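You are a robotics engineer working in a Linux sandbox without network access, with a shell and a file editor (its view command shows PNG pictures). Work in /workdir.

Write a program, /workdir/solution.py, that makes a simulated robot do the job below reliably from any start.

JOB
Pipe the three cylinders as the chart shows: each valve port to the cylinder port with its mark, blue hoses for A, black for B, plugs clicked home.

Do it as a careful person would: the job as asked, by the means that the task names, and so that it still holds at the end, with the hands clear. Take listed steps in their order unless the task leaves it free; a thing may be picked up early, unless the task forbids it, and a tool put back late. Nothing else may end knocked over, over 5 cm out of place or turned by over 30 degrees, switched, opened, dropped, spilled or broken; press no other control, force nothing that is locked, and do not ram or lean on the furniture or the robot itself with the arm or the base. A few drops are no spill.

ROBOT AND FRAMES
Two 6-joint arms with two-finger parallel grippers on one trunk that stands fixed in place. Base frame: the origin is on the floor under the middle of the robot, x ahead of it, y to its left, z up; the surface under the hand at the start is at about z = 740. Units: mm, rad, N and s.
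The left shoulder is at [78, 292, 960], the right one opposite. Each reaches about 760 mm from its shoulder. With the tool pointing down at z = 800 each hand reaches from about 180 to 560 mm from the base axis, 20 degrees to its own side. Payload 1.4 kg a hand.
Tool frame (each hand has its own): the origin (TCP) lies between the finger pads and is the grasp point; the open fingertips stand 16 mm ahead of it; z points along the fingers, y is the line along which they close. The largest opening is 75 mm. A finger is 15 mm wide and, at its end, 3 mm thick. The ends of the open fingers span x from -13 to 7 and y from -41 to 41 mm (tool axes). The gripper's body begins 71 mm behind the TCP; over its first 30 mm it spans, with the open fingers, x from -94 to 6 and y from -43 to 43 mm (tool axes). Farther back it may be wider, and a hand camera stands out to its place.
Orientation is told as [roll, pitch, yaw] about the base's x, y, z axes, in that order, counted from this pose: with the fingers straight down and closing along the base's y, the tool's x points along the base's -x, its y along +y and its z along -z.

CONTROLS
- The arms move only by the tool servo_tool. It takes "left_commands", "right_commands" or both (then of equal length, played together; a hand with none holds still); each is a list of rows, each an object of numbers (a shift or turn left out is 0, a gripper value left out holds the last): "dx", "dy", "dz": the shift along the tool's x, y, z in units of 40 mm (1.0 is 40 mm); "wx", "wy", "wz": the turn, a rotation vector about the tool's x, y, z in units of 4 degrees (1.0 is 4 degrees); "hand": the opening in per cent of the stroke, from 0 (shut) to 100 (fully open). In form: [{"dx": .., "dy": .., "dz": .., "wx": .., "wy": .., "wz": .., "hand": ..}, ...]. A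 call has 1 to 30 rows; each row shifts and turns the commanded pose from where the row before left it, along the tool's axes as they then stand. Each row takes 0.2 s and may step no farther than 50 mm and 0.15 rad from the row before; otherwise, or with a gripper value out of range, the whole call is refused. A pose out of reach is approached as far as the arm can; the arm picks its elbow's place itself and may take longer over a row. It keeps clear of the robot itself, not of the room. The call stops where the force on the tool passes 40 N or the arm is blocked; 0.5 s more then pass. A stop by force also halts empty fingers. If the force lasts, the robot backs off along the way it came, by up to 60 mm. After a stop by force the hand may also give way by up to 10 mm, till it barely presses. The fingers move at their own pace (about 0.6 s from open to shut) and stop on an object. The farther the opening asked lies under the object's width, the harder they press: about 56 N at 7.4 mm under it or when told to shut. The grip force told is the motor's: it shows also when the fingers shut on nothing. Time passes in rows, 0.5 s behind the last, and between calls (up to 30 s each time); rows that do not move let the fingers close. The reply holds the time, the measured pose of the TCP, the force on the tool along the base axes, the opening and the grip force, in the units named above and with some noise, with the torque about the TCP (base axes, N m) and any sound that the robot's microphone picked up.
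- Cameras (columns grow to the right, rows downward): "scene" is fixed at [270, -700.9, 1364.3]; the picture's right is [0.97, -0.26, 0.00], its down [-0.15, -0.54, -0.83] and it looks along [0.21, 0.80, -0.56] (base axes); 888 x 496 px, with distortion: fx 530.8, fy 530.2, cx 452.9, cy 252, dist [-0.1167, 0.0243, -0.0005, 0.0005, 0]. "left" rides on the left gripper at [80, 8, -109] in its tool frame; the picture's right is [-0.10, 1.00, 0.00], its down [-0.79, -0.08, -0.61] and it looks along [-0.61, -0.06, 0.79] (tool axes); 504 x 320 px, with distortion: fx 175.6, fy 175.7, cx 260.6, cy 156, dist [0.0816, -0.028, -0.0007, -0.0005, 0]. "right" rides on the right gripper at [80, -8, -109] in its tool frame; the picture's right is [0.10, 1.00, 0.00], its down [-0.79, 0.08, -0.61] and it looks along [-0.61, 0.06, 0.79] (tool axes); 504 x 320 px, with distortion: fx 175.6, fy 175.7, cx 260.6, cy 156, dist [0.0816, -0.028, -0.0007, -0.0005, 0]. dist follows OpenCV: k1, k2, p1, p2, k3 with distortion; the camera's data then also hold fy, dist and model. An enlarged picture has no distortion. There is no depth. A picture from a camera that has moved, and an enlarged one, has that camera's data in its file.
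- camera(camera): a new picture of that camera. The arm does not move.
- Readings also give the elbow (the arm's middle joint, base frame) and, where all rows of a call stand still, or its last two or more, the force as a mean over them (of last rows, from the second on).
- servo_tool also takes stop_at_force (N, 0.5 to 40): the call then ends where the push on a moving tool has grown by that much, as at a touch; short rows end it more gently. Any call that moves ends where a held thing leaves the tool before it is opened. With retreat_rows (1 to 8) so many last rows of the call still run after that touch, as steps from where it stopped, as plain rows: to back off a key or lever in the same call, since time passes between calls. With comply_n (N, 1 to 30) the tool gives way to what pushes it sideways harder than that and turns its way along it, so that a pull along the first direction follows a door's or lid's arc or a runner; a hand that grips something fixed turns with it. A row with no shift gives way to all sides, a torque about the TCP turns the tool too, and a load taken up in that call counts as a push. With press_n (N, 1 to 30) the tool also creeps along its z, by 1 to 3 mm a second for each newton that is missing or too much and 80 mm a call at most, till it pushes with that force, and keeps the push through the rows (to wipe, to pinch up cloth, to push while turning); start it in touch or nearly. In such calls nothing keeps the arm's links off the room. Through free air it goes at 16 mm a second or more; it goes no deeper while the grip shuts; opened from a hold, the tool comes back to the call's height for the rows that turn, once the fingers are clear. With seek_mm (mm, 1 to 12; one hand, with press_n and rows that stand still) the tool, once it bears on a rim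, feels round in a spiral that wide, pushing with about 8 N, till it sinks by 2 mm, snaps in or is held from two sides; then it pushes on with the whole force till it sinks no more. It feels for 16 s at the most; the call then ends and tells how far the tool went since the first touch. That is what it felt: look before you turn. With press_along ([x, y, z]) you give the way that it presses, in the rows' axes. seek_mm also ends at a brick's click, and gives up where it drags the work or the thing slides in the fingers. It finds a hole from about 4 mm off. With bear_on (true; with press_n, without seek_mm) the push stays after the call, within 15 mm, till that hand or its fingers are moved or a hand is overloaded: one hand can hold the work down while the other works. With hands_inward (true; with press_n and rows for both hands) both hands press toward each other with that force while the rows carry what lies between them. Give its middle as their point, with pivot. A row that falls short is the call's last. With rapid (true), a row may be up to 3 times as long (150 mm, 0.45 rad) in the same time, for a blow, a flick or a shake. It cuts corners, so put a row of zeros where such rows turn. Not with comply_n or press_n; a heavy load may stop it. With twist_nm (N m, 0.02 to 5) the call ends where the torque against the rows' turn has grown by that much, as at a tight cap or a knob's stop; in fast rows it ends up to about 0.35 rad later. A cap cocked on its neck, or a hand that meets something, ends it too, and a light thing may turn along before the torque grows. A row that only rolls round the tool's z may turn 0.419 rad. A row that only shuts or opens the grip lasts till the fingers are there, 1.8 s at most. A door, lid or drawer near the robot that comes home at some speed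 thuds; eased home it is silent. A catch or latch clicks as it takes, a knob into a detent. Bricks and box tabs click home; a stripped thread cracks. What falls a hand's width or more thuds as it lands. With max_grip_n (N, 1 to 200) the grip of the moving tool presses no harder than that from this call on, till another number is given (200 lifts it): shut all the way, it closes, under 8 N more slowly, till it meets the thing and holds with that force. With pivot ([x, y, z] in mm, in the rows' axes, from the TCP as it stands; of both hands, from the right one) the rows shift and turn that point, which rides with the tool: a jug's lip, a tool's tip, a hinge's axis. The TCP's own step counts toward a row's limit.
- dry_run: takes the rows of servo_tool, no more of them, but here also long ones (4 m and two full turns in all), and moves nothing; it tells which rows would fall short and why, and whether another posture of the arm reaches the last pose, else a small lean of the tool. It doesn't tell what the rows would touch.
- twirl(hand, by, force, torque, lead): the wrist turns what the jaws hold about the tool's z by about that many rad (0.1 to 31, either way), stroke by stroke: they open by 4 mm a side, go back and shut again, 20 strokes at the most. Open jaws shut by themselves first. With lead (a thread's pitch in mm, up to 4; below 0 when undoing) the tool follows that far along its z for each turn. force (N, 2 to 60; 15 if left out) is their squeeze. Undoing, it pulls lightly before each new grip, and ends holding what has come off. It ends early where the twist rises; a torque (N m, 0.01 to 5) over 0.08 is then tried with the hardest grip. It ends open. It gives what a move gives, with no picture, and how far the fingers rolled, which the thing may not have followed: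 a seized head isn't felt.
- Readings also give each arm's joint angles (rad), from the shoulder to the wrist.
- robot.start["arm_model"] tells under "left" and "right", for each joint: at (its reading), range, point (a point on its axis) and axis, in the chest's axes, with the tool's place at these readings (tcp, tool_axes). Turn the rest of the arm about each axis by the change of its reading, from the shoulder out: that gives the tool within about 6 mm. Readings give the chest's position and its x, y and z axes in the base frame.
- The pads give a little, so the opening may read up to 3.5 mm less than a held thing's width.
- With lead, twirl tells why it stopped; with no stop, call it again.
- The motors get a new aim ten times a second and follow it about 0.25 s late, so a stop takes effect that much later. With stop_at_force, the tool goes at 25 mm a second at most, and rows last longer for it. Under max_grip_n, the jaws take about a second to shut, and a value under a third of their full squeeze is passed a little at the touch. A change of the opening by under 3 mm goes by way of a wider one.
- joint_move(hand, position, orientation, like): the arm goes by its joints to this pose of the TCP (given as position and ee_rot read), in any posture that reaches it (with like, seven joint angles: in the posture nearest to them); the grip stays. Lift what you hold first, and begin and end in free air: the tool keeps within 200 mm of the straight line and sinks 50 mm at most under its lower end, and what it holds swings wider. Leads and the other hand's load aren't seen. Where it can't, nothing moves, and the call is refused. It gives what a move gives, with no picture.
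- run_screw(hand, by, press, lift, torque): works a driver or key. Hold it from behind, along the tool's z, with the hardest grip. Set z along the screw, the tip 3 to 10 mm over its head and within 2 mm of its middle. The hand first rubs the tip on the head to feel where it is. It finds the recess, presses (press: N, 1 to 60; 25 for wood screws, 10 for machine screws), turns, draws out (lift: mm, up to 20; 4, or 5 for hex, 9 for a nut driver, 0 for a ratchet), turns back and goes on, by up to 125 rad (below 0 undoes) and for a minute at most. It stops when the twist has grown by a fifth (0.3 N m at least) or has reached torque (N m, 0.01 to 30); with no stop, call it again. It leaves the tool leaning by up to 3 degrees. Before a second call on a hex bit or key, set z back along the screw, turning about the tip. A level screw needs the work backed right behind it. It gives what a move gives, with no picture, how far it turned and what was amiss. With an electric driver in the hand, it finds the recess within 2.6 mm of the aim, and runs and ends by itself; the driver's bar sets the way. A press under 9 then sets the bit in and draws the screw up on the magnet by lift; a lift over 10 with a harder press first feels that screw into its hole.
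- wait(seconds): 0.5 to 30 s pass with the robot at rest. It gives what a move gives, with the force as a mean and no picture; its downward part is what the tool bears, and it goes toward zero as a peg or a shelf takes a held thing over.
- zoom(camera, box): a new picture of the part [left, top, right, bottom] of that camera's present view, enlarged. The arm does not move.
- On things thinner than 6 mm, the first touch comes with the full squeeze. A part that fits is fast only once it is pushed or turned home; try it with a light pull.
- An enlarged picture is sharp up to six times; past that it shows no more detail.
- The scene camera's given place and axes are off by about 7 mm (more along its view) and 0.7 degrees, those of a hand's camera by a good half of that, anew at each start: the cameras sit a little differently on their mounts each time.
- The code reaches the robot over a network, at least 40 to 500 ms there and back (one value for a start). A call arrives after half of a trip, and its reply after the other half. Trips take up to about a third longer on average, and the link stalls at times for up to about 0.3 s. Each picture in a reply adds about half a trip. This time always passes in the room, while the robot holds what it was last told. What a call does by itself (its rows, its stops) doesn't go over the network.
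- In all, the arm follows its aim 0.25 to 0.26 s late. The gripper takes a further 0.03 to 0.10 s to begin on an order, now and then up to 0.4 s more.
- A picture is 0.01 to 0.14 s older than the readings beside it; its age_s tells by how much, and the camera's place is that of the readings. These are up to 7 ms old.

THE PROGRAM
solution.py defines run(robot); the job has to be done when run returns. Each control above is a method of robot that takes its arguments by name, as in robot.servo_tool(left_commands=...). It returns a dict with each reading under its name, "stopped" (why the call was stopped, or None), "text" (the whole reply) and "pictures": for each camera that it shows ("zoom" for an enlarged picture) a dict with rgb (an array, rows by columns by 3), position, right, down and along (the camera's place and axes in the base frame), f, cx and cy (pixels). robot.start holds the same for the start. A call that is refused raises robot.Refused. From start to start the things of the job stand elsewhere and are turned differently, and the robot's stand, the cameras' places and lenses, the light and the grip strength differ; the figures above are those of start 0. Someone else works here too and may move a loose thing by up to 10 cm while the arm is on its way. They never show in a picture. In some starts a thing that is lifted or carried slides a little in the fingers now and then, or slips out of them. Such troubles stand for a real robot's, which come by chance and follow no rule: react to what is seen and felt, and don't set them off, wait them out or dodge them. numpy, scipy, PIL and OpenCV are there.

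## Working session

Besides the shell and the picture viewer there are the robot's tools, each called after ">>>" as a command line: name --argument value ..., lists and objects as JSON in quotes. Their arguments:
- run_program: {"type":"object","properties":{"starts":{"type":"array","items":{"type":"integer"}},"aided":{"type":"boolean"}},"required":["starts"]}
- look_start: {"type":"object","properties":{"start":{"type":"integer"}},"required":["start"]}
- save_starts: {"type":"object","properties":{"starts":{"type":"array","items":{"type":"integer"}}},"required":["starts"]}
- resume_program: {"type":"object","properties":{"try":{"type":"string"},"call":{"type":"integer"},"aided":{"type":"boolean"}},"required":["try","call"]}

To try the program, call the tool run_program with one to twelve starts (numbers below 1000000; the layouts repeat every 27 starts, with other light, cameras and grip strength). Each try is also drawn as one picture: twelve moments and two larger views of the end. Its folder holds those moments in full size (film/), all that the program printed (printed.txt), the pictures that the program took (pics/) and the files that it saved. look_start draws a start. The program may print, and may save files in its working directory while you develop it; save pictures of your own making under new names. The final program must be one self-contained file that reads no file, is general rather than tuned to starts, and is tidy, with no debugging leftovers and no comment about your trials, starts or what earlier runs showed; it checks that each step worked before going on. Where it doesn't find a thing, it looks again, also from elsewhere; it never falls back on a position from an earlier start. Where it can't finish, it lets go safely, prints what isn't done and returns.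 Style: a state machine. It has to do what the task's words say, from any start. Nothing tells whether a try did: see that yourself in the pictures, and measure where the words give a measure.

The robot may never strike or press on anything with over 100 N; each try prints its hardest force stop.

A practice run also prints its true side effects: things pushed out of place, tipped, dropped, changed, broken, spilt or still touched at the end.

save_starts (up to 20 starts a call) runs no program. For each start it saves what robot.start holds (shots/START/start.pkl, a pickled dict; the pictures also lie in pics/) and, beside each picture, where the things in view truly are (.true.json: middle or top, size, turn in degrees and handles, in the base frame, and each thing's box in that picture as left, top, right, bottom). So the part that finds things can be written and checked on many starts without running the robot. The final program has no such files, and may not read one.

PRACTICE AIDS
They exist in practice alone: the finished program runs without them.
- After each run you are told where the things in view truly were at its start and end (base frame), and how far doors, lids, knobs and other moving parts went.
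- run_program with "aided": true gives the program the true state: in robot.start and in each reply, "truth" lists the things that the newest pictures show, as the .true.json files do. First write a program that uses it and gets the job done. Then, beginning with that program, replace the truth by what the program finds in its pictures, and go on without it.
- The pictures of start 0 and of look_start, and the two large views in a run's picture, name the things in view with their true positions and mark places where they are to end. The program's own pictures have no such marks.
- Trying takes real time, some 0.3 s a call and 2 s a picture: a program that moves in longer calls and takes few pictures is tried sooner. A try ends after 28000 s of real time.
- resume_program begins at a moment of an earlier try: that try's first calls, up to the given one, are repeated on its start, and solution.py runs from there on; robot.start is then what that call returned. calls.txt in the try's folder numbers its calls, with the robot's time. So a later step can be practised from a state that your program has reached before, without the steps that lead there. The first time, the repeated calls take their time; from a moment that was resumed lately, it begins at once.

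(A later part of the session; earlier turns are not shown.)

```bash
cd /workdir/dev; cat src/g_job.py; cat hooks.py lim.py build.py fake.py
```

```text
# ---------------------------------------------------------------- the job

STEM = STEM_TIP - HEX_END
STAND_OFF = STEM + 25
SURE_LINK = 8.0
MAX_TROUBLES = 40
SURVEY_TILES = ((0, 0, 176, 112), (164, 0, 340, 112), (328, 0, 504, 112), (50, 80, 256, 211), (248, 80, 454, 211))
SURVEY_PLACES = ((-225, 20, 275), (-205, 200, 245), (-205, -200, 245), (-170, 90, 200), (-170, -90, 200))
CALIBRATION_VIEWS = (((-90, 280, 150), 0, 30, (0, 272, 50)), ((-130, 300, 160), 55, 25, (0, 344, 50)),
                     ((-150, 80, 170), -65, 30, (0, 0, 60)), ((-60, 50, 130), 0, 30, (0, 50, 60)))
AIM_OFFSETS = ((0, 0.6), (0, 2.5), (0, -2), (2.2, 0.6), (-2.2, 0.6), (0, 4.5))


def same_end(one, other):
    if isinstance(one, Plug) and isinstance(other, Plug):
        return np.linalg.norm(one.place - other.place) < 12 and abs(wrapped(one.heading - other.heading)) < 0.5
    return one == other


def name(port):
    return ' '.join(port)


class Piping:
    """A state machine: each state does one step, checks it and returns the next state."""

    def __init__(self, robot):
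        self.robot, self.random = robot, np.random.default_rng(0)
        self.arms = [Arm(robot, side) for side in ('right', 'left')]
        self.arm = self.arms[1]
        self.plugged, self.links, self.misses, self.tables = set(), [], [], []
        self.move, self.held, self.home, self.tries = None, None, None, 0

    def run(self):
        state, troubles = self.calibrate, 0
        while state is not None:
            try:
                state = state()
            except (Trouble, self.robot.Refused) as trouble:
                print(f'{state.__name__}: {trouble}')
                troubles += 1
                state = self.recover if troubles < MAX_TROUBLES else None
        self.finish()

    # ---- moves

    def anchored(self, pose):
        """The pose, drawn in as far as a held plug's hose needs if its other end is plugged."""
        if self.held is None or other_port(self.move.port) not in self.plugged:
            return pose
        way = carried(pose @ self.held, -X * BOOT_END) - carried(home_pose(other_port(self.move.port)), -X * BOOT_END)
        return shifted(pose, -unit(way) * max(np.linalg.norm(way) - HOSE_REACH, 0))

    def travel(self, goal, opening=None):
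        """Takes the working arm to the goal, by way of higher places if the straight way is not clear."""
        arm, room = self.arm, Room(self.plugged)
        arm.take_up_aim()
        start, width = arm.pose(), max(arm.opening, opening or 0)
        margin = min(15, room.clearance(arm, start, width), room.clearance(arm, goal, width)) - 2
        first, last = (self.anchored(frame((min(pose[0, 3], -120), pose[1, 3], max(pose[2, 3], 150)), pose[:3, :3]))
                       for pose in (start, goal))
        for detour in ([], [last], [first], [first, last], [shifted(start, 50 * Z), shifted(goal, 50 * Z)]):
            if all(arm.solve(pose) is not None for pose in detour):
                passed = [arm.pose(joints) for joints in arm.path([*detour, goal], 15)]
                if all(room.clearance(arm, pose, width) > margin
                       and pose[2, 3] > min(start[2, 3], goal[2, 3]) - 15 for pose in passed):
                    if arm.move(*detour, goal, opening=opening) and np.linalg.norm((arm.pose() - goal)[:3, 3]) < 15:
                        return
                    raise Trouble(f'the {arm.side} arm was stopped on its way')
        raise Trouble(f'the {arm.side} arm has no clear way')

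    def park(self):
        arm = self.arm
        self.travel(inverse(arm.rig()) @ frame((240, arm.sign * 420, 990), tool_axes(0, 0.25)), STROKE)

    def switch_to(self, arm):
        if arm is not self.arm:
            self.park()
            self.arm = arm

    def look_at_rig(self, pose, point):
        self.travel(pose, STROKE)
        pictures = [Picture(self.arm), Picture(self.arm, zoom_box(self.arm, point, 3))]
        return locate(self.arm, pictures, rig_edges(self.plugged), self.random) is not None

    # ---- states

    def calibrate(self):
        """Each arm finds its own fingers, then the rig, and looks at it from several sides."""
        for arm, other in (self.arms, self.arms[::-1]):
            if len(arm.calibration.views) >= 3:
                continue
            self.switch_to(arm)
            if not arm.calibration.views:
                find_fingers(arm, Picture(arm), self.random)
                if other.calibration.views:
                    arm.calibration.expect(slice(0, 4), other.calibration.values[:4], [10, 10, 6, 0.02])
            mirror = np.array([1, arm.sign, 1])
            poses = [frame(mirror * place, tool_axes(0, 0.4)) for place in (
                (-110, 90, 230), (-150, 60, 220), (-120, 200, 220), (-130, -40, 230), (-70, 130, 230))]
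            if not any(arm.solve(pose) is not None and self.look_at_rig(pose, [0, pose[1, 3], 60]) for pose in poses):
                raise Trouble('the rig is not in sight')
            for place, heading, tilt, point in CALIBRATION_VIEWS:
                pose = frame(mirror * place, tool_axes(np.radians(heading * arm.sign), np.radians(tilt)))
                if arm.solve(pose) is not None:
                    self.look_at_rig(pose, mirror * point)
            if len(arm.calibration.views) < 3:
                raise Trouble('the rig was made out in too few views')
        return self.survey

    def survey(self):
        """Maps the table, from another place each time, until there is a move to make."""
        if len(self.plugged) == len(PORTS):
            return self.inspect
        if len(self.tables) == len(SURVEY_PLACES):
            raise Trouble('no plug can be taken')
        place = np.array(SURVEY_PLACES[len(self.tables)]) * [1, self.arm.sign, 1]
        for arm, tilt in ((arm, tilt) for arm in sorted(self.arms, key=lambda arm: arm is not self.arm)
                          for tilt in (0.12, 0.2, 0.3)):
            pose = frame(place, tool_axes(0.1 * arm.sign, tilt))
            if arm.solve(pose) is not None and (abs(place[1]) < 50 or arm.sign * place[1] > 0):
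                break
        else:
            raise Trouble('no arm reaches the place to look from')
        self.switch_to(arm)
        self.travel(pose, STROKE)
        pictures = [Picture(arm)] + [Picture(arm, box) for box in SURVEY_TILES]
        locate(arm, pictures, rig_edges(self.plugged), self.random)
        table = TableMap([(picture, arm.camera()) for picture in pictures[::-1]], (-330, -560), (20, 560))
        self.tables.append((table, table.plugs('blue', self.random) + table.plugs('black', self.random)))
        return self.plan

    def plan(self):
        """Works out which ends belong together and chooses the next move."""
        plugs = [plug for plug in distinct(sum((found for _, found in self.tables), [])) if plug.score > 0.5]
        links = []
        for letter, colour in COLOURS.items():
            done = [port for port in self.plugged if port[1][1] == letter]
            ends = [plug for plug in plugs if plug.colour == colour][:8 - len(done)]
            ends += [port for port in done if other_port(port) not in done]
            if len(done) < 6 and len(ends) > 1:
                costs = np.min([table.link_costs(colour, ends) for table, _ in self.tables], axis=0)
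                for one, other, margin in self.links:
                    known = np.outer([same_end(one, end) for end in ends], [same_end(other, end) for end in ends])
                    costs = costs - (known | known.T) * min(margin, 15)
                links += [(ends[i], ends[j], margin) for i, j, margin in best_pairs(costs)]
        sure = [(one, other) for one, other, margin in links
                if margin > SURE_LINK or isinstance(one, Plug) and isinstance(other, Plug)]
        self.move = Planner(self.arms, self.plugged, self.tables[0][0], plugs, self.misses).choose(sure)
        if self.move is None:
            return self.survey
        self.links, self.tables = links, []
        return self.pick

    def pick(self):
        """Looks at the plug from close by, takes it and lifts it."""
        grasp = self.move.grasp
        arm, opening = grasp.arm, grasp.opening()
        self.misses.append(grasp)
        self.switch_to(arm)
        self.travel(grasp.pose(HOVER), opening)
        picture = Picture(arm, zoom_box(arm, grasp.plug.pose()[:3, 3], 2.8))
        table = TableMap([(picture, arm.camera())], grasp.plug.place - 70, grasp.plug.place + 70)
        seen = [plug for plug in distinct(table.plugs(grasp.plug.colour, self.random))
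                if plug.score > 0.45 and same_end(plug, grasp.plug)]
        if not seen:
            raise Trouble('the plug is not where it was seen')
        grasp = replace(grasp, plug=seen[0])
        self.steer(grasp.pose(22), np.zeros(3), 1.2, step=20)
        arm.move(grasp.pose(-3), step=9, learn=False)
        arm.play([arm.solve(grasp.pose(-5), arm.joints, 0.0) + arm.droop] * 4, 0)
        if not 14.5 < arm.opening < 18.2:
            raise Trouble(f'the fingers shut to {arm.opening:.0f} mm, not on the plug alone')
        self.held, self.tries = grasp.held(), 0
        arm.move(self.anchored(grasp.pose(HOVER)), step=20)
        self.check_grip()
        return self.align if self.move.spot is None else self.lay_down

    def check_grip(self):
        if self.arm.opening < 13:
            self.held = None
            raise Trouble('the plug slipped from the fingers')

    def steer(self, goal, point, tolerance, step):
        """Moves until a point of the tool is on the line along which it has to go on."""
        for _ in range(4):
            if not self.arm.move(goal, step=step):
                raise Trouble(f'the {self.arm.side} arm was stopped')
            miss = carried(self.arm.pose(), point) - carried(goal, point)
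            if np.linalg.norm(miss * ([0.3, 1, 1] if self.held is not None else [1, 1, 0.3])) < tolerance:
                break

    def lay_down(self):
        """Lays the held plug on the chosen spot, to be taken anew."""
        spot = Grasp(self.arm, self.move.spot, 0 if self.move.grasp.forward() else np.pi)
        self.travel(spot.pose(HOVER))
        self.arm.move(spot.pose(2), step=18, learn=False)
        self.let_go(spot.pose(HOVER))
        self.relink(self.move.spot)
        return self.survey

    def let_go(self, retreat):
        self.arm.grip(26)
        self.held = None
        self.arm.move(retreat, step=18, learn=False)

    def relink(self, end):
        """Notes where the plug that was taken is now."""
        taken = self.move.grasp.plug
        self.links = [(*(end if one is taken else one for one in link[:2]), link[2]) for link in self.links]

    def align(self):
        """Brings the plug before its port, and sees exactly how both lie."""
        arm, port = self.arm, self.move.port
        home = insertion(arm, port, self.held, Room(self.plugged))
        if home is None:
            raise Trouble(f'the plug sits too badly in the fingers for {name(port)}')
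        stand_off = shifted(home, -X * STAND_OFF) @ inverse(self.held)
        if self.tries == 0:
            self.travel(self.anchored(shifted(stand_off, [-35, 0, 35])))
        arm.move(stand_off, step=15)
        self.check_grip()
        close = Picture(arm, zoom_box(arm, carried(arm.pose() @ self.held, 5 * X), 5.5))
        self.held = find_held(arm, close, self.held, self.move.grasp.plug.colour, self.random)
        pictures = [Picture(arm), Picture(arm, zoom_box(arm, PORTS[port], 2.2)), close]
        for picture in pictures:
            picture.hide(carried(inverse(arm.true_mount()) @ self.held, grid((-45, 16), (-10, 10), (-10, 10))))
        camera = locate(arm, pictures, rig_edges(self.plugged), self.random)
        self.home = home if camera is None else arm.camera() @ inverse(camera) @ home
        return self.enter

    def tool_at(self, depth):
        """The tool's pose with the stem so deep in the port."""
        return self.home @ frame(X * (depth - STEM)) @ inverse(self.held)

    def depth(self):
        return carried(inverse(self.home) @ self.arm.pose() @ self.held, X * STEM)[0]

    def enter(self):
        """Slides the stem into the bore; where it meets the rim instead, backs off and aims anew."""
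        arm = self.arm
        self.home = shifted(self.home, [0, *AIM_OFFSETS[self.tries]])
        self.steer(self.tool_at(-5), carried(self.held, X * STEM_TIP), 0.7, step=7)
        arm.move(self.tool_at(9), step=3.5, learn=False)
        arm.push(self.tool_at(12), X, (2, 4, 6, 6))
        if self.depth() > 5.5:
            return self.press
        return self.back_out

    def back_out(self):
        self.arm.move(self.tool_at(-20), step=7, learn=False)
        self.arm.take_up_aim()
        self.tries += 1
        if self.tries == len(AIM_OFFSETS):
            raise Trouble(f'the plug does not go into {name(self.move.port)}')
        return self.align

    def press(self):
        """Pushes the plug home and tries it with a light pull."""
        arm, port = self.arm, self.move.port
        for force in (24, 30):
            arm.push(self.tool_at(STEM + 2), X, [*np.arange(8, force + 1, 2), force])
            arm.push(arm.pose(), X, (8, 2))
            arm.push(arm.pose(), X, (-2, -4, -6, -6))
            if self.depth() > 10:
                arm.push(self.tool_at(STEM), X, (3, 6))
                self.let_go(shifted(arm.pose(), [-12, 0, 60]))
                self.plugged.add(port)
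                self.relink(port)
                self.misses = []
                return self.confirm
            if self.depth() < 3:
                break
        return self.back_out

    def confirm(self):
        Picture(self.arm, zoom_box(self.arm, PORTS[self.move.port] - 10 * X, 5))
        return self.survey

    def inspect(self):
        return None

    def recover(self):
        """Frees the hand, a held plug being laid on the table first, and starts over from a fresh look."""
        arm = self.arm
        self.tables = []
        if self.held is not None:
            self.move.spot = Plug(self.move.grasp.plug.colour, np.array([-130, arm.pose()[1, 3]]), 0.0)
            return self.lay_down
        if arm.pose()[2, 3] < HOVER:
            self.let_go(shifted(arm.pose(), carried(frame(axes=arm.pose()[:3, :3]), [-np.sin(TILT), 0, -np.cos(TILT)]) * HOVER))
        return self.calibrate

    def finish(self):
        """Takes both hands clear and tells what is left."""
        try:
            self.park()
        except (Trouble, self.robot.Refused) as trouble:
            print(f'finish: {trouble}')
        left = [name(port) for port in PORTS if port not in self.plugged]
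        print('Not done: no plug is home in ' + ', '.join(left) if left else 'All six hoses are piped.')


def run(robot):
    Piping(robot).run()

# ======== development hooks
import os as _os, pickle as _pk, sys as _sys, time as _time
np.set_printoptions(precision=1, suppress=True, linewidth=170)
_J=[None];_N=[0];_T0=_time.time();_CALLS=[0];_MOV=[];_TRUTH=[None]
_print=print
def print(*a,**k):
    with open('dev.txt','a') as f: _print(*a,file=f)
def note(kind,**kw):
    _os.makedirs('rec',exist_ok=True);_pk.dump(dict(kind=kind,call=_CALLS[0],**kw),open('rec/%04d_%s.pkl'%(_N[0],kind),'wb'));_N[0]+=1
class Spy:
    def __init__(s,r):
        s.r=r;s.start=r.start;s.Refused=r.Refused;s.last=None;note('start',start=r.start)
    def __getattr__(s,name):
        def f(**kw):
            s.last=getattr(s.r,name)(**kw);_CALLS[0]+=1
            if s.last.get('stopped') or 'out of reach' in s.last['text']: print('   !',_CALLS[0],name,s.last.get('stopped'),[l[:170] for l in s.last['text'].split('\n') if 'out of reach' in l])
            ex=[k for k in s.last if not k.startswith(('left','right','chest','stop','text','time','pictures','truth','taken')) and 'times' not in k]
            if ex: print('   extra',_CALLS[0],ex,s.last['text'][-200:])
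            return s.last
        return f
_pi=Picture.__init__
def _init(s,arm,box=None):
    _pi(s,arm,box);r=arm.robot.last;d=dict(list(r['pictures'].values())[0]);d['rgb']=cv2.imencode('.png',d['rgb'])[1]
    s.no=_N[0];s.truth=r.get('truth')
    note('pic',side=arm.side,box=box,data=d,opening=arm.opening,angles=arm.angles,values=arm.calibration.values,cov=arm.calibration.covariance,by=_sys._getframe(1).f_code.co_name,truth=s.truth,plugged=set(_J[0].plugged),held=_J[0].held,port=_J[0].move and _J[0].move.port,colour=_J[0].move and _J[0].move.grasp.plug.colour)
Picture.__init__=_init
_fit=Edges.fit;_Q=[]
def _f(s,*a,**k):
    r=_fit(s,*a,**k);_Q.append((r[2],round(float(r[3]),2)));return r
Edges.fit=_f
_loc=locate
def locate(arm,pictures,*a,**k):
    _Q.clear();pred=arm.calibration.predict(arm,pictures[0].joints)[0];r=_loc(arm,pictures,*a,**k)
    tw=None if r is None else twist_between(pred,r)*[1,1,1,57.3,57.3,57.3]
    note('loc',nos=[p.no for p in pictures],camera=r,values=arm.calibration.values)
    print('   loc',[p.no for p in pictures],arm.side,max(_Q,key=lambda q:q[0]*q[1]),tw);return r
_play=Arm.play
def _p(s,aims,opening=None):
    q0=s.joints;r=_play(s,aims,opening);_MOV.append(dict(side=s.side,q0=q0,aims=np.array(aims),q=s.joints,ok=r,known=s.aim_known,call=_CALLS[0],by=_sys._getframe(1).f_code.co_name,lag=s.lag,droop=s.droop));return r
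Arm.play=_p

def _fmt(e): return '%s(%.0f,%.0f,%.0f|%.2f)'%(e.colour[:3],*e.place,np.degrees(e.heading),e.score) if isinstance(e,Plug) else e[0][0]+e[1]
def _wrap(n):
    f=getattr(Piping,n)
    def g(s):
        c=_CALLS[0];t=_time.time()
        if n in('pick','align','recover'): print(n,'call',c,'pic',_N[0])
        r=f(s)
        if n=='plan':
            m=s.move
            if m is None: print('PLAN none',len(s.tables),[_fmt(p) for p in distinct(sum((x for _,x in s.tables),[])) if p.score>.4])
            else:
                print('PLAN %.0fs'%(_time.time()-t),m.grasp.arm.side,_fmt(m.grasp.plug),'sw %.0f ln %.0f gc %.1f'%(np.degrees(m.grasp.swing),np.degrees(m.grasp.lean),m.grasp.cost),'->',_fmt(m.port),m.spot and _fmt(m.spot),'c %.0f'%m.cost)
                print('   links',*['%s-%s:%.0f'%(_fmt(a),_fmt(b),k) for a,b,k in s.links])
        if n=='pick': print('   gap',s.arm.opening)
        return r
    g.__name__=n;setattr(Piping,n,g)
for _n in 'calibrate survey plan pick lay_down align enter back_out press confirm inspect recover'.split(): _wrap(_n)
_push=Arm.push
def _pu(s,pose,d,forces):
    r=_push(s,pose,d,forces);J=_J[0]
    if J.held is not None: print('   push',forces[-1],carried(inverse(J.home)@s.pose()@J.held,X*STEM_TIP)-X*HEX_END,s.robot.last[s.side+'_force'],s.opening)
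    return r
Arm.push=_pu
_steer=Piping.steer
def _st(s,goal,point,*a,**k):
    c=_CALLS[0];r=_steer(s,goal,point,*a,**k);print('   steer',_CALLS[0]-c,carried(s.arm.pose(),point)-carried(goal,point));return r
Piping.steer=_st
_fh=find_held
def find_held(arm,picture,held,*a):
    _Q.clear();r=_fh(arm,picture,held,*a);print('   held',picture.no,_Q,twist_between(np.eye(4),inverse(held)@r)*[1,1,1,57.3,57.3,57.3]);return r
def run(robot):
    J=_J[0]=Piping(Spy(robot))
    try: J.run()
    except BaseException:
        import traceback;print(traceback.format_exc());_print(traceback.format_exc()[-600:])
    _pk.dump(_MOV,open('moves.pkl','wb'));print('END calls',_CALLS[0],'real %.0f'%(_time.time()-_T0));_print(len(J.plugged),'plugged')

_conf=Piping.confirm
def confirm(s):
    r=_conf(s);return None if len(s.plugged)>=3 else r
Piping.confirm=confirm
MAX_TROUBLES=4
import sys,glob
src=''.join(open(f).read() for f in sorted(glob.glob('/workdir/dev/src/*.py')))
open('/workdir/dev/lib.py','w').write(src)
if len(sys.argv)>1:
    extra=''.join(open('/workdir/dev/'+f+'.py').read() for f in sys.argv[1:] if f!='final')
    open('/workdir/solution.py','w').write(src+extra)
import sys,pickle;sys.path.insert(0,'/workdir/dev')
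from lib import *
np.set_printoptions(precision=2,suppress=True,linewidth=170)
class Fake:
    class Refused(Exception): pass
    def __init__(s,start): s.start=start;s.next=None
    def camera(s,camera): return s.next or s.start
    def zoom(s,camera,box): return s.next
def start(n): return pickle.load(open(f'/workdir/shots/{n}/start.pkl','rb'))
def draw(pic,edges,seen,s=2,flip=True):
    im=cv2.resize(pic.rgb[:,:,::-1].astype(np.uint8),None,fx=s,fy=s,interpolation=cv2.INTER_CUBIC)
    rows,px,n,sc=edges.in_view(pic,seen)
    for (a,b),k in zip(px,rows[:,12]): cv2.circle(im,(int((a+.5)*s),int((b+.5)*s)),1,[(0,0,255),(0,255,0),(255,255,0),(255,0,255)][int(k)],-1)
    return cv2.rotate(im,cv2.ROTATE_180) if flip else im
import glob,os
class Run:
    def __init__(s,name):
        s.dir=sorted(glob.glob(f'/workdir/runs/{name}'))[0];s.files=sorted(glob.glob(s.dir+'/rec/*.pkl'))
        s.rb=Fake(s.get(0)['start']);s.arms={h:Arm(s.rb,h) for h in('left','right')}
    def get(s,i): return pickle.load(open(s.files[i],'rb'))
    def kind(s,k): return [i for i,f in enumerate(s.files) if f.endswith('_'+k+'.pkl')]
    def pic(s,i,values=True):
        r=s.get(i);a=s.arms[r['side']];d=dict(r['data']);d['rgb']=cv2.imdecode(d['rgb'],1)
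        a.opening,a.angles=r['opening'],r['angles']
        if values and len(r['values'])==22: a.calibration.values,a.calibration.covariance=r['values'],r['cov']
        s.rb.next=dict(pictures={a.side:d,'zoom':d});p=Picture(a,r['box']);p.arm=a;p.no=i;p.truth=r['truth'];p.by=r['by'];a.joints=p.joints;return p
from mont import mont
def mapimg(M,plugs=(),s=1.3,rgb=None):
    L=M.layers;im=np.dstack([L['blue']+L['steel']*.6+L['table']*.25,L['brass']+L['steel']*.6+L['table']*.25,L['black']+L['brass']+L['steel']*.6+L['table']*.25]) if rgb is None else rgb
    im=np.ascontiguousarray(cv2.resize((np.clip(im,0,1)*255).astype(np.uint8)[::-1,::-1],None,fx=s,fy=s));H,W=M.known.shape
    M.f=f=lambda p:(int((W-.5-(p[1]-M.low[1]))*s),int((H-.5-(p[0]-M.low[0]))*s))
    for p in plugs: cv2.arrowedLine(im,f(p.point(-22)),f(p.point(27)),(0,255,0),1);cv2.putText(im,'%.2f'%p.score,f(p.place+[-22,0]),0,.45,(255,255,255) if p.colour=='black' else (255,255,0),1)
    return im
def up(p): return cv2.rotate(p.rgb[:,:,::-1].astype(np.uint8),cv2.ROTATE_180)
def label(im,t): im=np.ascontiguousarray(im);cv2.putText(im,str(t),(3,14),0,.5,(0,255,255),1);return im
```

```bash
cd /workdir/dev; ls v | head -30; ls ../runs; cat r2.py; cat t20.py; cat ../runs/017_start0/dev.txt | cut -c1-220 | head -90
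```

```text
002_start1
004_start0
005_start0
006_start0
007_start0
008_start0
009_start0
010_start0
011_start0
012_start0
013_start0
014_start0
015_start4
016_start1
016_start13
016_start2
016_start22
017_start0
017_start1
018_start0
018_start1
018_start4
019_start0

def survey(s):
    arm=s.arms[1]
    for x,y,z,h,o in((-172,-275,105,-95,27),(-172,-275,105,-95,75),(-172,-230,105,-95,27),(-172,-180,105,-95,27),(-172,-275,105,-95,27),(-172,-275,50,-95,27)):
        if o==27 and y==-275 and z==105: s.travel(frame((-225,20,275),tool_axes(.1,.12)),75)
        pose=frame((x,y,z),tool_axes(np.radians(h),TILT));s.travel(pose,o)
        for k in range(2):
            p=Picture(arm);q=Picture(arm,zoom_box(arm,[-171,-275,7.5],2.8))
            M=TableMap([(q,arm.camera(q.joints))],(-240,-345),(-100,-205));print(x,y,z,o,arm.pose(q.joints)[:3,3],np.degrees(q.joints),[_fmt(a) for a in distinct(M.plugs('blue',s.random))[:2]])
            arm.read(s.robot.wait(seconds=2))
    return None
Piping.survey=survey
from fake import *
ims=[];rnd=np.random.default_rng(0)
for n in('017_start0','017_start1'):
    R=Run(n);MV=pickle.load(open(R.dir+'/moves.pkl','rb'))
    for i in R.kind('pic'):
        r=R.get(i)
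        if r['by']=='confirm':
            p=R.pic(i);p.hidden[:]=0;ims.append(label(draw(p,plug_edges('blue'),inverse(p.arm.camera())@home_pose(r['port']),1.5)[40:440,150:610],i))
        if r['by']=='pick':
            p=R.pic(i);a=p.arm;c=a.camera();G=level_frame(a.calibration.values[:3],a.calibration.values[3])
            aim=carried(a.pose(),[0,0,0]);m=[m for m in MV if m['call']>r['call'] and m['by']=='pick' ][:1]
            g=carried(a.pose()@r['held'] if r['held'] is not None else a.pose(),[0,0,0])
            M=TableMap([(p,c)],aim[:2]-70,aim[:2]+70);P=distinct(M.plugs(r['colour'],rnd))
            print(n,i,r['colour'],aim,[(np.round(q.place),round(np.degrees(q.heading)),round(q.score,2)) for q in P[:2]],'grip z',a.pose(m[0]['q'])[:3,3] if m else None)
mont(ims,'/workdir/v/a.png',3,1)
   loc [2, 3] right (597, 0.82) [-29.4 -73.9   0.4   0.2  -1.2   2.7]
   loc [5, 6] right (412, 0.77) [-0.9 -0.6 -1.   0.3 -0.5 -0. ]
   loc [8, 9] right (146, 0.73) [ 0.1  2.2  1.5  0.4  0.5 -0.4]
   loc [11, 12] right (548, 0.86) [ 1.9 -1.4  1.2 -0.6 -0.2 -0.4]
   loc [14, 15] right (645, 0.87) [ 1.4 -2.2 -1.1 -0.5 -0.  -0.2]
   loc [18, 19] left (789, 0.85) [ 1.9  3.5 -2.6  0.2  1.1  1.3]
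   loc [21, 22] left (436, 0.85) [ 2.9 -4.4 -0.6 -0.6  0.1 -0.3]
   loc [24, 25] left (145, 0.76) [-1.1 -2.9  0.5 -0.5  0.3  0.2]
   loc [27, 28] left (587, 0.88) [-0.1  0.2  1.6  0.5 -0.2  0.2]
   loc [30, 31] left (660, 0.91) [ 0.4  1.9 -0.7  0.3 -0.1  0.1]
   loc [33, 34, 35, 36, 37, 38] left (523, 0.92) [ 0.3 -2.3 -1.1  0.5  0.   0.2]
PLAN 6s right blu(-102,-304,-93|0.88) sw 0 ln 0 gc 0.0 -> c3A None c 11
   links blu(-202,211,88|0.98)-blu(-219,-247,-91|0.91):35 blu(-143,178,86|0.94)-blu(-173,-279,-94|0.89):35 blu(-75,153,88|0.92)-blu(-102,-304,-93|0.88):26
pick call 43 pic 40
   steer 1 [ 0.1 -0.4 -0.8]
   gap 15.8
align call 50 pic 41
   held 41 [(58, 0.9), (58, 0.9), (58, 0.91)] [ 0.6  0.9 -4.8  5.9 -1.4 -0.3]
   loc [42, 43, 41] right (379, 0.87) [-1.8 -1.   1.4 -0.   0.1  0.1]
   steer 3 [-0.6 -0.4  0.1]
   push 6 [12.4 -0.3 -1.8] [-10.9, -2.1, -0.6] 15.8
   ! 61 servo_tool stopped in row 10 (right hand): the arm was blocked (hand on something outside); the commanded pose is now the measured one []
   extra 61 ['heard'] , 0.0001], [0.0, 1.0, 0.0], [-0.0001, 0.0, 1.0]]
heard: snap
stops so far: 1
stopped in row 10 (right hand): the arm was blocked (hand on something outside); the commanded pose is now the measured one
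   push 24 [21.5  0.  -1.6] [-0.7, -0.5, 0.7] 15.8
   push 2 [21.  -0.3 -2.3] [-10.8, -2.9, -1.1] 15.8
   push -6 [17.7  2.7 -2.9] [9.7, 2.2, -1.6] 15.8
   push 6 [21.4 -0.1 -1.6] [-9.0, -1.2, -2.7] 15.8
   loc [46, 47, 48, 49, 50, 51] left (505, 0.93) [-0.6 -0.7 -0.8  0.2 -0.1  0.1]
PLAN 5s left blu(-76,145,89|0.92) sw -12 ln -0 gc 8.2 -> v3A None c 8
   links blu(-203,211,88|0.97)-blu(-220,-246,-93|0.92):50 blu(-144,178,87|0.94)-blu(-174,-278,-96|0.90):47 blu(-76,145,89|0.92)-c3A:22 bla(-164,337,90|0.89)-bla(-230,-108,-115|0.87):35
pick call 77 pic 53
   steer 4 [-0.3 -0.5  0.2]
   gap 15.6
align call 86 pic 54
   held 54 [(58, 0.91), (58, 0.98), (58, 0.97)] [-1.5 -0.2 -2.  -5.4  1.   0.4]
   loc [55, 56, 54] left (403, 0.89) [-0.6 -0.5  0.   0.3  0.  -0.2]
   steer 1 [-0.7  0.3  0.3]
   push 6 [12.4  1.  -0.7] [-12.5, 4.6, -0.1] 16.0
   extra 95 ['heard'] 6]
left joints allow a turn about the tool's z of: [2.618, -1.396]
chest position: [-0.4, 0.0, 960.0]
chest axes: [[1.0, 0.0, 0.0005], [0.0, 1.0, 0.0], [-0.0005, 0.0, 1.0]]
heard: snap
stops so far: 1
   push 24 [24.4  5.2  2.2] [-28.8, 5.6, -0.2] 16.0
   push 2 [18.5  0.5 -1.1] [-5.9, 0.2, 2.8] 16.0
   push -6 [13.2 -5.3 -1.6] [10.6, -5.4, 0.1] 16.0
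   push 6 [18.5  0.7 -0.7] [-14.1, 7.1, -1.0] 16.0
   loc [59, 60, 61, 62, 63, 64] left (511, 0.89) [-0.3 -1.  -1.   0.2 -0.   0.1]
PLAN 5s left blu(-173,-280,-95|0.88) sw 0 ln 0 gc 0.0 -> v1A None c 15
   links blu(-202,211,88|0.97)-blu(-218,-248,-92|0.91):43 blu(-143,178,87|0.93)-blu(-173,-280,-95|0.88):45
pick call 109 pic 66
pick: the plug is not where it was seen
recover call 111 pic 67
   loc [67, 68, 69, 70, 71, 72] left (504, 0.9) [-1.5 -1.8 -0.6 -0.   0.2 -0.2]
PLAN 6s left blu(-141,181,87|0.94) sw 0 ln 0 gc 0.0 -> c1A None c 17
   links blu(-200,214,88|0.98)-blu(-216,-244,-92|0.90):43 blu(-141,181,87|0.94)-blu(-170,-276,-95|0.89):46
pick call 118 pic 74
   steer 4 [ 0.3 -0.1  0.1]
   gap 15.8
align call 127 pic 75
   held 75 [(58, 0.97), (58, 0.95), (58, 0.88)] [-5.1 -0.2 -6.1 -4.1  0.1  1.6]
   loc [76, 77, 75] left (361, 0.82) [-0.3 -0.3  0.3 -0.2  0.1 -0.1]
   steer 1 [-0.7  0.4 -0.4]
   push 6 [10.8  0.7 -0.4] [-12.9, -0.6, 0.8] 15.8
   ! 136 servo_tool stopped in row 10 (left hand): the arm was blocked (hand on something outside); the commanded pose is now the measured one []
   push 24 [17.5 -0.1  0.7] [-0.1, -0.9, -0.3] 15.8
   push 2 [16.3  0.6 -0.7] [-10.8, -0.8, -0.3] 15.8
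   push -6 [14.3 -1.4 -1.1] [8.8, -0.9, -1.9] 15.8
   push 6 [17.   0.4  0. ] [-13.6, -0.1, -0.7] 15.8
Not done: no plug is home in valve 1A, valve 1B, valve 2A, valve 2B, valve 3B, cylinder 1B, cylinder 2A, cylinder 2B, cylinder 3B
END calls 145 real 350ls: cannot access 'v': No such file or directory
```

View /workdir/start0/pics/000_scene.png

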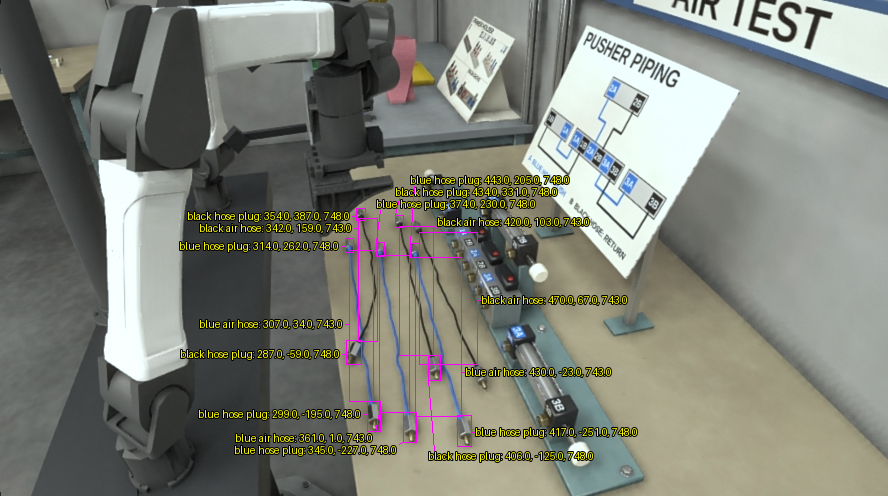

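```bash
cd /workdir; ls v | head; cat runs/019_start0/dev.txt | cut -c1-200; cat runs/017_start1/dev.txt | cut -c1-200 | head -70; cat dev/r1.py
```

```text
T9.pkl
a.png
b.png
ba.pkl
ba3.pkl
c0.png
ins.pkl
m0.png
m12.png
m4.png
   loc [2, 3] right (597, 0.81) [-29.3 -73.6  -0.1   0.2  -1.2   2.7]
   loc [5, 6] right (418, 0.8) [-0.1 -1.2  0.2  0.2 -0.4  0.1]
   loc [8, 9] right (146, 0.71) [-0.3  2.2  1.4  0.4  0.6 -0.6]
   loc [11, 12] right (550, 0.87) [ 2.  -2.   1.1 -0.5 -0.1 -0.4]
   loc [14, 15] right (650, 0.89) [ 1.5 -2.3 -1.  -0.4 -0.1 -0.2]
   loc [18, 19] left (788, 0.85) [ 2.   3.3 -2.2  0.2  1.1  1.2]
   loc [21, 22] left (430, 0.86) [ 2.9 -4.2 -1.3 -0.6  0.1 -0.3]
   loc [24, 25] left (145, 0.76) [-1.1 -2.5  0.5 -0.4  0.2  0.2]
   loc [27, 28] left (582, 0.84) [-0.1  0.2  1.4  0.5 -0.1  0.1]
   loc [30, 31] left (663, 0.92) [ 0.5  1.9 -0.7  0.3 -0.1  0.1]
-172 -275 105 27 [-172.7 -272.7  103.3] [ 60.3  71.9  23.6  56.2  73.3 -32. ] ['blu(-220,-263,-91|0.91)', 'blu(-172,-300,-94|0.87)']
-172 -275 105 27 [-172.1 -274.9  108.4] [ 60.4  71.6  23.3  56.   73.3 -32. ] ['blu(-220,-255,-91|0.93)', 'blu(-174,-290,-94|0.93)']
-172 -275 105 75 [-171.8 -274.   107.4] [ 60.4  72.2  22.3  56.7  73.6 -31.5] ['blu(-220,-255,-91|0.92)', 'blu(-173,-290,-94|0.92)']
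-172 -275 105 75 [-171.9 -274.   107.2] [ 60.4  72.2  22.2  56.8  73.6 -31.5] ['blu(-220,-256,-92|0.93)', 'blu(-173,-290,-94|0.93)']
-172 -230 105 27 [-171.9 -230.   100. ] [ 57.9  55.4  56.1  41.1  72.5 -34.1] ['blu(-221,-249,-92|0.92)', 'blu(-173,-282,-94|0.86)']
-172 -230 105 27 [-172.7 -228.3   97.9] [ 57.9  55.4  56.7  41.   72.5 -34.1] ['blu(-220,-253,-91|0.91)', 'blu(-173,-288,-94|0.84)']
-172 -180 105 27 [-173.2 -178.8  101.6] [ 54.8  44.1  76.3  33.1  71.3 -37.1] ['blu(-220,-256,-91|0.88)', 'blu(-172,-289,-93|0.75)']
-172 -180 105 27 [-173.1 -178.5  101.6] [ 54.8  44.   76.4  33.1  71.3 -37.1] ['blu(-220,-256,-91|0.88)', 'blu(-173,-290,-94|0.72)']
-172 -275 105 27 [-173.5 -272.7   98.9] [ 60.4  73.5  21.4  57.4  73.4 -31.4] ['blu(-221,-260,-92|0.92)', 'blu(-173,-294,-94|0.90)']
-172 -275 105 27 [-173.6 -273.2   99.8] [ 60.4  73.1  21.9  57.   73.4 -31.4] ['blu(-220,-257,-91|0.92)', 'blu(-173,-292,-94|0.90)']
survey: the left arm was stopped on its way
recover call 74 pic 53
recover: a place is out of the left arm's reach
recover call 76 pic 53
recover: a place is out of the left arm's reach
recover call 78 pic 53
recover: a place is out of the left arm's reach
recover call 80 pic 53
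recover: a place is out of the left arm's reach
recover call 82 pic 53
recover: a place is out of the left arm's reach
recover call 84 pic 53
recover: a place is out of the left arm's reach
recover call 86 pic 53
recover: a place is out of the left arm's reach
recover call 88 pic 53
recover: a place is out of the left arm's reach
recover call 90 pic 53
recover: a place is out of the left arm's reach
recover call 92 pic 53
recover: a place is out of the left arm's reach
recover call 94 pic 53
recover: a place is out of the left arm's reach
recover call 96 pic 53
recover: a place is out of the left arm's reach
recover call 98 pic 53
recover: a place is out of the left arm's reach
recover call 100 pic 53
recover: a place is out of the left arm's reach
recover call 102 pic 53
recover: a place is out of the left arm's reach
recover call 104 pic 53
recover: a place is out of the left arm's reach
recover call 106 pic 53
recover: a place is out of the left arm's reach
recover call 108 pic 53
recover: a place is out of the left arm's reach
recover call 110 pic 53
recover: a place is out of the left arm's reach
recover call 112 pic 53
recover: a place is out of the left arm's reach
recover call 114 pic 53
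recover: a place is out of the left arm's reach
recover call 116 pic 53
recover: a place is out of the left arm's reach
recover call 118 pic 53
recover: a place is out of the left arm's reach
recover call 120 pic 53
recover: a place is out of the left arm's reach
recover call 122 pic 53
recover: a place is out of the left arm's reach
recover call 124 pic 53
recover: a place is out of the left arm's reach
recover call 126 pic 53
recover: a place is out of the left arm's reach
recover call 128 pic 53
recover: a place is out of the left arm's reach
recover call 130 pic 53
recover: a place is out of the left arm's reach
recover call 132 pic 53
recover: a place is out of the left arm's reach
recover call 134 pic 53
recover: a place is out of the left arm's reach
recover call 136 pic 53
recover: a place is out of the left arm's reach
recover call 138 pic 53
recover: a place is out of the left arm's reach
recover call 140 pic 53
recover: a place is out of the left arm's reach
recover call 142 pic 53
recover: a place is out of the left arm's reach
recover call 144 pic 53
recover: a place is out of the left arm's reach
recover call 146 pic 53
recover: a place is out of the left arm's reach
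recover call 148 pic 53
recover: a place is out of the left arm's reach
recover call 150 pic 53
recover: a place is out of the left arm's reach
Not done: no plug is home in valve 1A, valve 1B, valve 2A, valve 2B, valve 3A, valve 3B, cylinder 1A, cylinder 1B, cylinder 2A, cylinder 2B, cylinder 3A, cylinder 3B
END calls 153 real 207
   loc [2, 3] right (675, 0.84) [35.2 55.2  5.  -3.7  8.6  2.1]
   loc [5, 6] right (407, 0.77) [ 2.6  7.6 -3.  -0.1  0.4  0.3]
   loc [8, 9] right (146, 0.74) [-1.1  3.   1.5  0.1  0.5 -0.2]
   loc [11, 12] right (555, 0.83) [-1.1 -0.5  0.4  0.4  0.1 -0.4]
   loc [14, 15] right (645, 0.84) [ 1.3 -1.7  0.3  0.   0.1 -0. ]
   loc [18, 19] left (788, 0.8) [ 3.9 19.1 -1.9  2.1 -0.8 -2.5]
   loc [21, 22] left (441, 0.8) [ 1.3 -2.8 -1.7 -0.5  0.1 -0.6]
   loc [24, 25] left (140, 0.74) [-0.9 -2.4  0.3 -0.3  0.1  0.3]
   loc [27, 28] left (585, 0.84) [ 0.7  1.3  1.   0.6 -0.1  0.2]
   loc [30, 31] left (667, 0.87) [ 0.1  1.4 -0.8  0.2 -0.2 -0.2]
   loc [33, 34, 35, 36, 37, 38] right (591, 0.81) [-0.8  3.5  1.3  0.3  0.6 -0.1]
PLAN 10s right bla(-85,278,87|0.84) sw 0 ln 0 gc 0.0 -> c1B None c 8
   links blu(-208,187,90|0.99)-blu(-210,-272,-91|0.92):35 blu(-129,79,95|0.97)-blu(-104,-379,-88|0.85):35 blu(-26,-332,-91|0.81)-blu(-24,124,89|0.63):26 bla(-191,346,93|0.91)-bla(-166,-111,-87|0.80):3
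pick call 44 pic 40
pick: the plug is not where it was seen
recover call 46 pic 41
   loc [41, 42, 43, 44, 45, 46] right (554, 0.81) [-1.1  2.1  0.6  0.3  0.4  0.2]
PLAN 7s right blu(-129,79,94|0.95) sw 0 ln 0 gc 0.0 -> v3A None c 10
   links blu(-207,187,89|0.99)-blu(-212,-272,-91|0.93):50 blu(-129,79,94|0.95)-blu(-106,-380,-88|0.88):50 bla(-190,345,93|0.90)-bla(-167,-111,-87|0.86):50
pick call 53 pic 48
   steer 1 [-0.4 -1.  -1. ]
   gap 16.1
align call 59 pic 49
   held 49 [(58, 0.84), (58, 0.84), (58, 0.78)] [ 0.2 -0.1 -2.2 -0.9 -0.1 -0.6]
   loc [50, 51, 49] right (403, 0.86) [-0.4 -0.5  0.5 -0.   0.3  0.1]
   steer 1 [ 0.3 -0.2 -0.3]
   push 6 [ 9.7 -3.7  0.5] [-12.0, -2.5, 1.8] 16.1
   ! 68 servo_tool stopped in row 10 (right hand): the arm was blocked; the commanded pose is now the measured one []
   extra 68 ['heard'] 60.1]
chest axes: [[1.0, 0.0, 0.0001], [0.0, 1.0, 0.0], [-0.0001, 0.0, 1.0]]
heard: snap
stops so far: 1
stopped in row 10 (right hand): the arm was blocked; the commanded pose is now the measured one
   push 24 [15.6 -1.5  1.1] [-0.3, 3.9, 0.6] 16.1
   push 2 [15.2 -2.6  0.4] [-8.4, 1.2, 1.0] 16.1
   push -6 [11.6  1.5 -0.2] [8.3, 5.5, -2.4] 16.1
   push 6 [15.8 -4.   0.8] [-11.5, -1.1, -0.4] 16.1
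   loc [54, 55, 56, 57, 58, 59] right (468, 0.83) [-0.5  0.   0.3  0.2  0.3 -0.2]
PLAN none 1 ['blu(-209,189,90|1.00)', 'blu(-211,-269,-91|0.92)', 'bla(-193,347,93|0.89)', 'bla(-264,-250,-70|0.86)', 'bla(-86,281,87|0.86)', 'bla(-32,133,69|0.85)', 'bla(-46,244,91|0.82)', 'bla(-264,-
   loc [61, 62, 63, 64, 65, 66] right (539, 0.75) [ 0.3  0.8 -0.2 -0.2 -0.1  0.1]
PLAN 12s right blu(-105,-387,-67|0.92) sw 0 ln 0 gc 1.2 -> c3A None c 1
   links blu(-209,189,90|1.00)-blu(-215,-265,-91|0.94):50 blu(-105,-387,-67|0.92)-v3A:15 blu(-26,-328,-90|0.79)-blu(-38,93,-122|0.67):9 bla(-109,-173,-93|0.92)-bla(-86,281,87|0.86):35 bla(-193,347,93|
pick call 90 pic 68
   steer 1 [-1.1 -0.3  0.7]
   gap 16.1
align call 96 pic 69
   held 69 [(58, 0.95), (58, 0.98), (58, 0.98)] [-0.2  0.1 -4.1  2.1 -0.  -0.3]
   loc [70, 71, 69] right (342, 0.84) [-0.3 -1.2  0.7 -0.1  0.2 -0.2]
   steer 4 [0.1 0.3 1. ]
   push 6 [10.7 -0.8  0.1] [-10.8, -0.6, 0.8] 16.1
   ! 108 servo_tool stopped in row 10 (right hand): the arm was blocked; the commanded pose is now the measured one []
   extra 108 ['heard'] 60.1]
chest axes: [[1.0, 0.0001, 0.0], [-0.0001, 1.0, 0.0], [0.0, 0.0, 1.0]]
heard: snap
stops so far: 2
stopped in row 10 (right hand): the arm was blocked; the commanded pose is now the measured one
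   push 24 [17.4 -1.5  1. ] [-1.0, 0.5, -1.6] 16.1
   push 2 [16.3 -2.3 -0.4] [-9.4, 0.3, -0.2] 16.1
   push -6 [14.2 -1.4 -0.4] [8.6, 2.0, -1.9] 16.1
   push 6 [17.2 -1.2  1.2] [-6.8, 0.1, -1.1] 16.1
   loc [74, 75, 76, 77, 78, 79] right (490, 0.82) [-0.5  0.5  1.   0.   0.1 -0.2]
PLAN 7s right blu(-28,-326,-91|0.77) sw 12 ln 22 gc 4.9 -> v1A None c 23
   links blu(-210,189,90|0.98)-blu(-212,-267,-90|0.92):50 blu(-28,-326,-91|0.77)-blu(-17,129,58|0.56):23 blu(-25,-49,73|0.59)-blu(-50,-219,165|0.57):8 bla(-194,348,93|0.90)-bla(-173,-107,-93|0.81):50
pick call 123 pic 81
   steer 1 [-0.2 -0.6  0.3]
pick: the fingers shut to 14 mm, not on the plug alone
recover call 128 pic 82
   loc [82, 83, 84, 85, 86, 87] right (488, 0.8) [-0.4  0.2  0.6  0.1  0.1 -0.2]
PLAN 8s right blu(-26,-329,-82|0.84) sw 0 ln 22 gc 6.8 -> v1A None c 22
   links blu(-210,190,90|0.98)-blu(-212,-267,-90|0.92):50 blu(-26,-329,-82|0.84)-blu(-28,127,90|0.67):28 blu(-53,-215,158|0.60)-blu(-26,-49,71|0.58):17 bla(-194,349,92|0.91)-bla(-173,-106,-94|0.84):50
def zoom_box(arm, whole, points, margin):
    px = whole.pixels(carried(inverse(arm.pose() @ arm.true_mount()), points))
    low, high = px.min(0) - margin, px.max(0) + margin
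    size = np.array([504, 320]) * np.clip(((high - low) / [504, 320]).max(), 1 / 6, 1)
    corner = np.clip((low + high - size) / 2, 0, [504, 320] - size)
    return np.r_[corner, corner + size]
def run(robot):
    robot=Spy(robot);C=Calibration();arms=[Arm(robot,s,C) for s in('right','left')];rnd=np.random.default_rng(0);E=rig_edges();r=np.radians
    def park(a): a.take_up_aim();a.move(inverse(C.rig())@frame((240,a.sign*420,990),tool_axes(0,r(12))),opening=75)
    for a in arms: a.take_up_aim()
    park(arms[1])
    for a in arms:
        s=a.sign
        for P,h,t,tg in(((-90,s*90,240),0,20,(0,s*90,60)),((-90,s*280,150),0,30,(0,s*272,50)),((-130,s*300,160),s*55,25,(0,s*344,50)),((-150,s*80,170),-s*65,30,(0,0,60)),((-60,s*50,130),0,30,(0,s*50,60)),((0,s*72,215),0,28,(40,s*50,110)),((-30,s*72,160),-s*20,30,(45,s*72,130))):
            pose=frame(P,tool_axes(r(h),r(t)))
            if a.solve(pose) is None: print('unreach',P);continue
            a.move(pose);print(P,twist_between(pose,a.pose())*[1,1,1,57,57,57]);w=Picture(a)
            z=Picture(a,zoom_box(a,w,[tg],[80,50]));locate(a,[w,z],E,rnd)
        a.move(frame((-120,s*72,230),tool_axes(0,r(25))))
        if (s>0)==(C.values[1]>0):
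            a.move(frame((295-C.values[0],s*20,275),tool_axes(0,r(9))));w=Picture(a)
            zs=[Picture(a,b) for b in((0,0,176,112),(164,0,340,112),(328,0,504,112),(50,80,256,211),(248,80,454,211))]
            locate(a,[w]+zs,E,rnd)
        park(a)
    print(C.values[:3],np.degrees(C.values[3]),_time.time()-_T0)
    for a in arms: v=C.of(a);print(np.degrees(v[0]),np.degrees(v[1])*10,v[2][:3],np.degrees(v[2][3:]),np.degrees(a.lag),np.degrees(a.droop))
```

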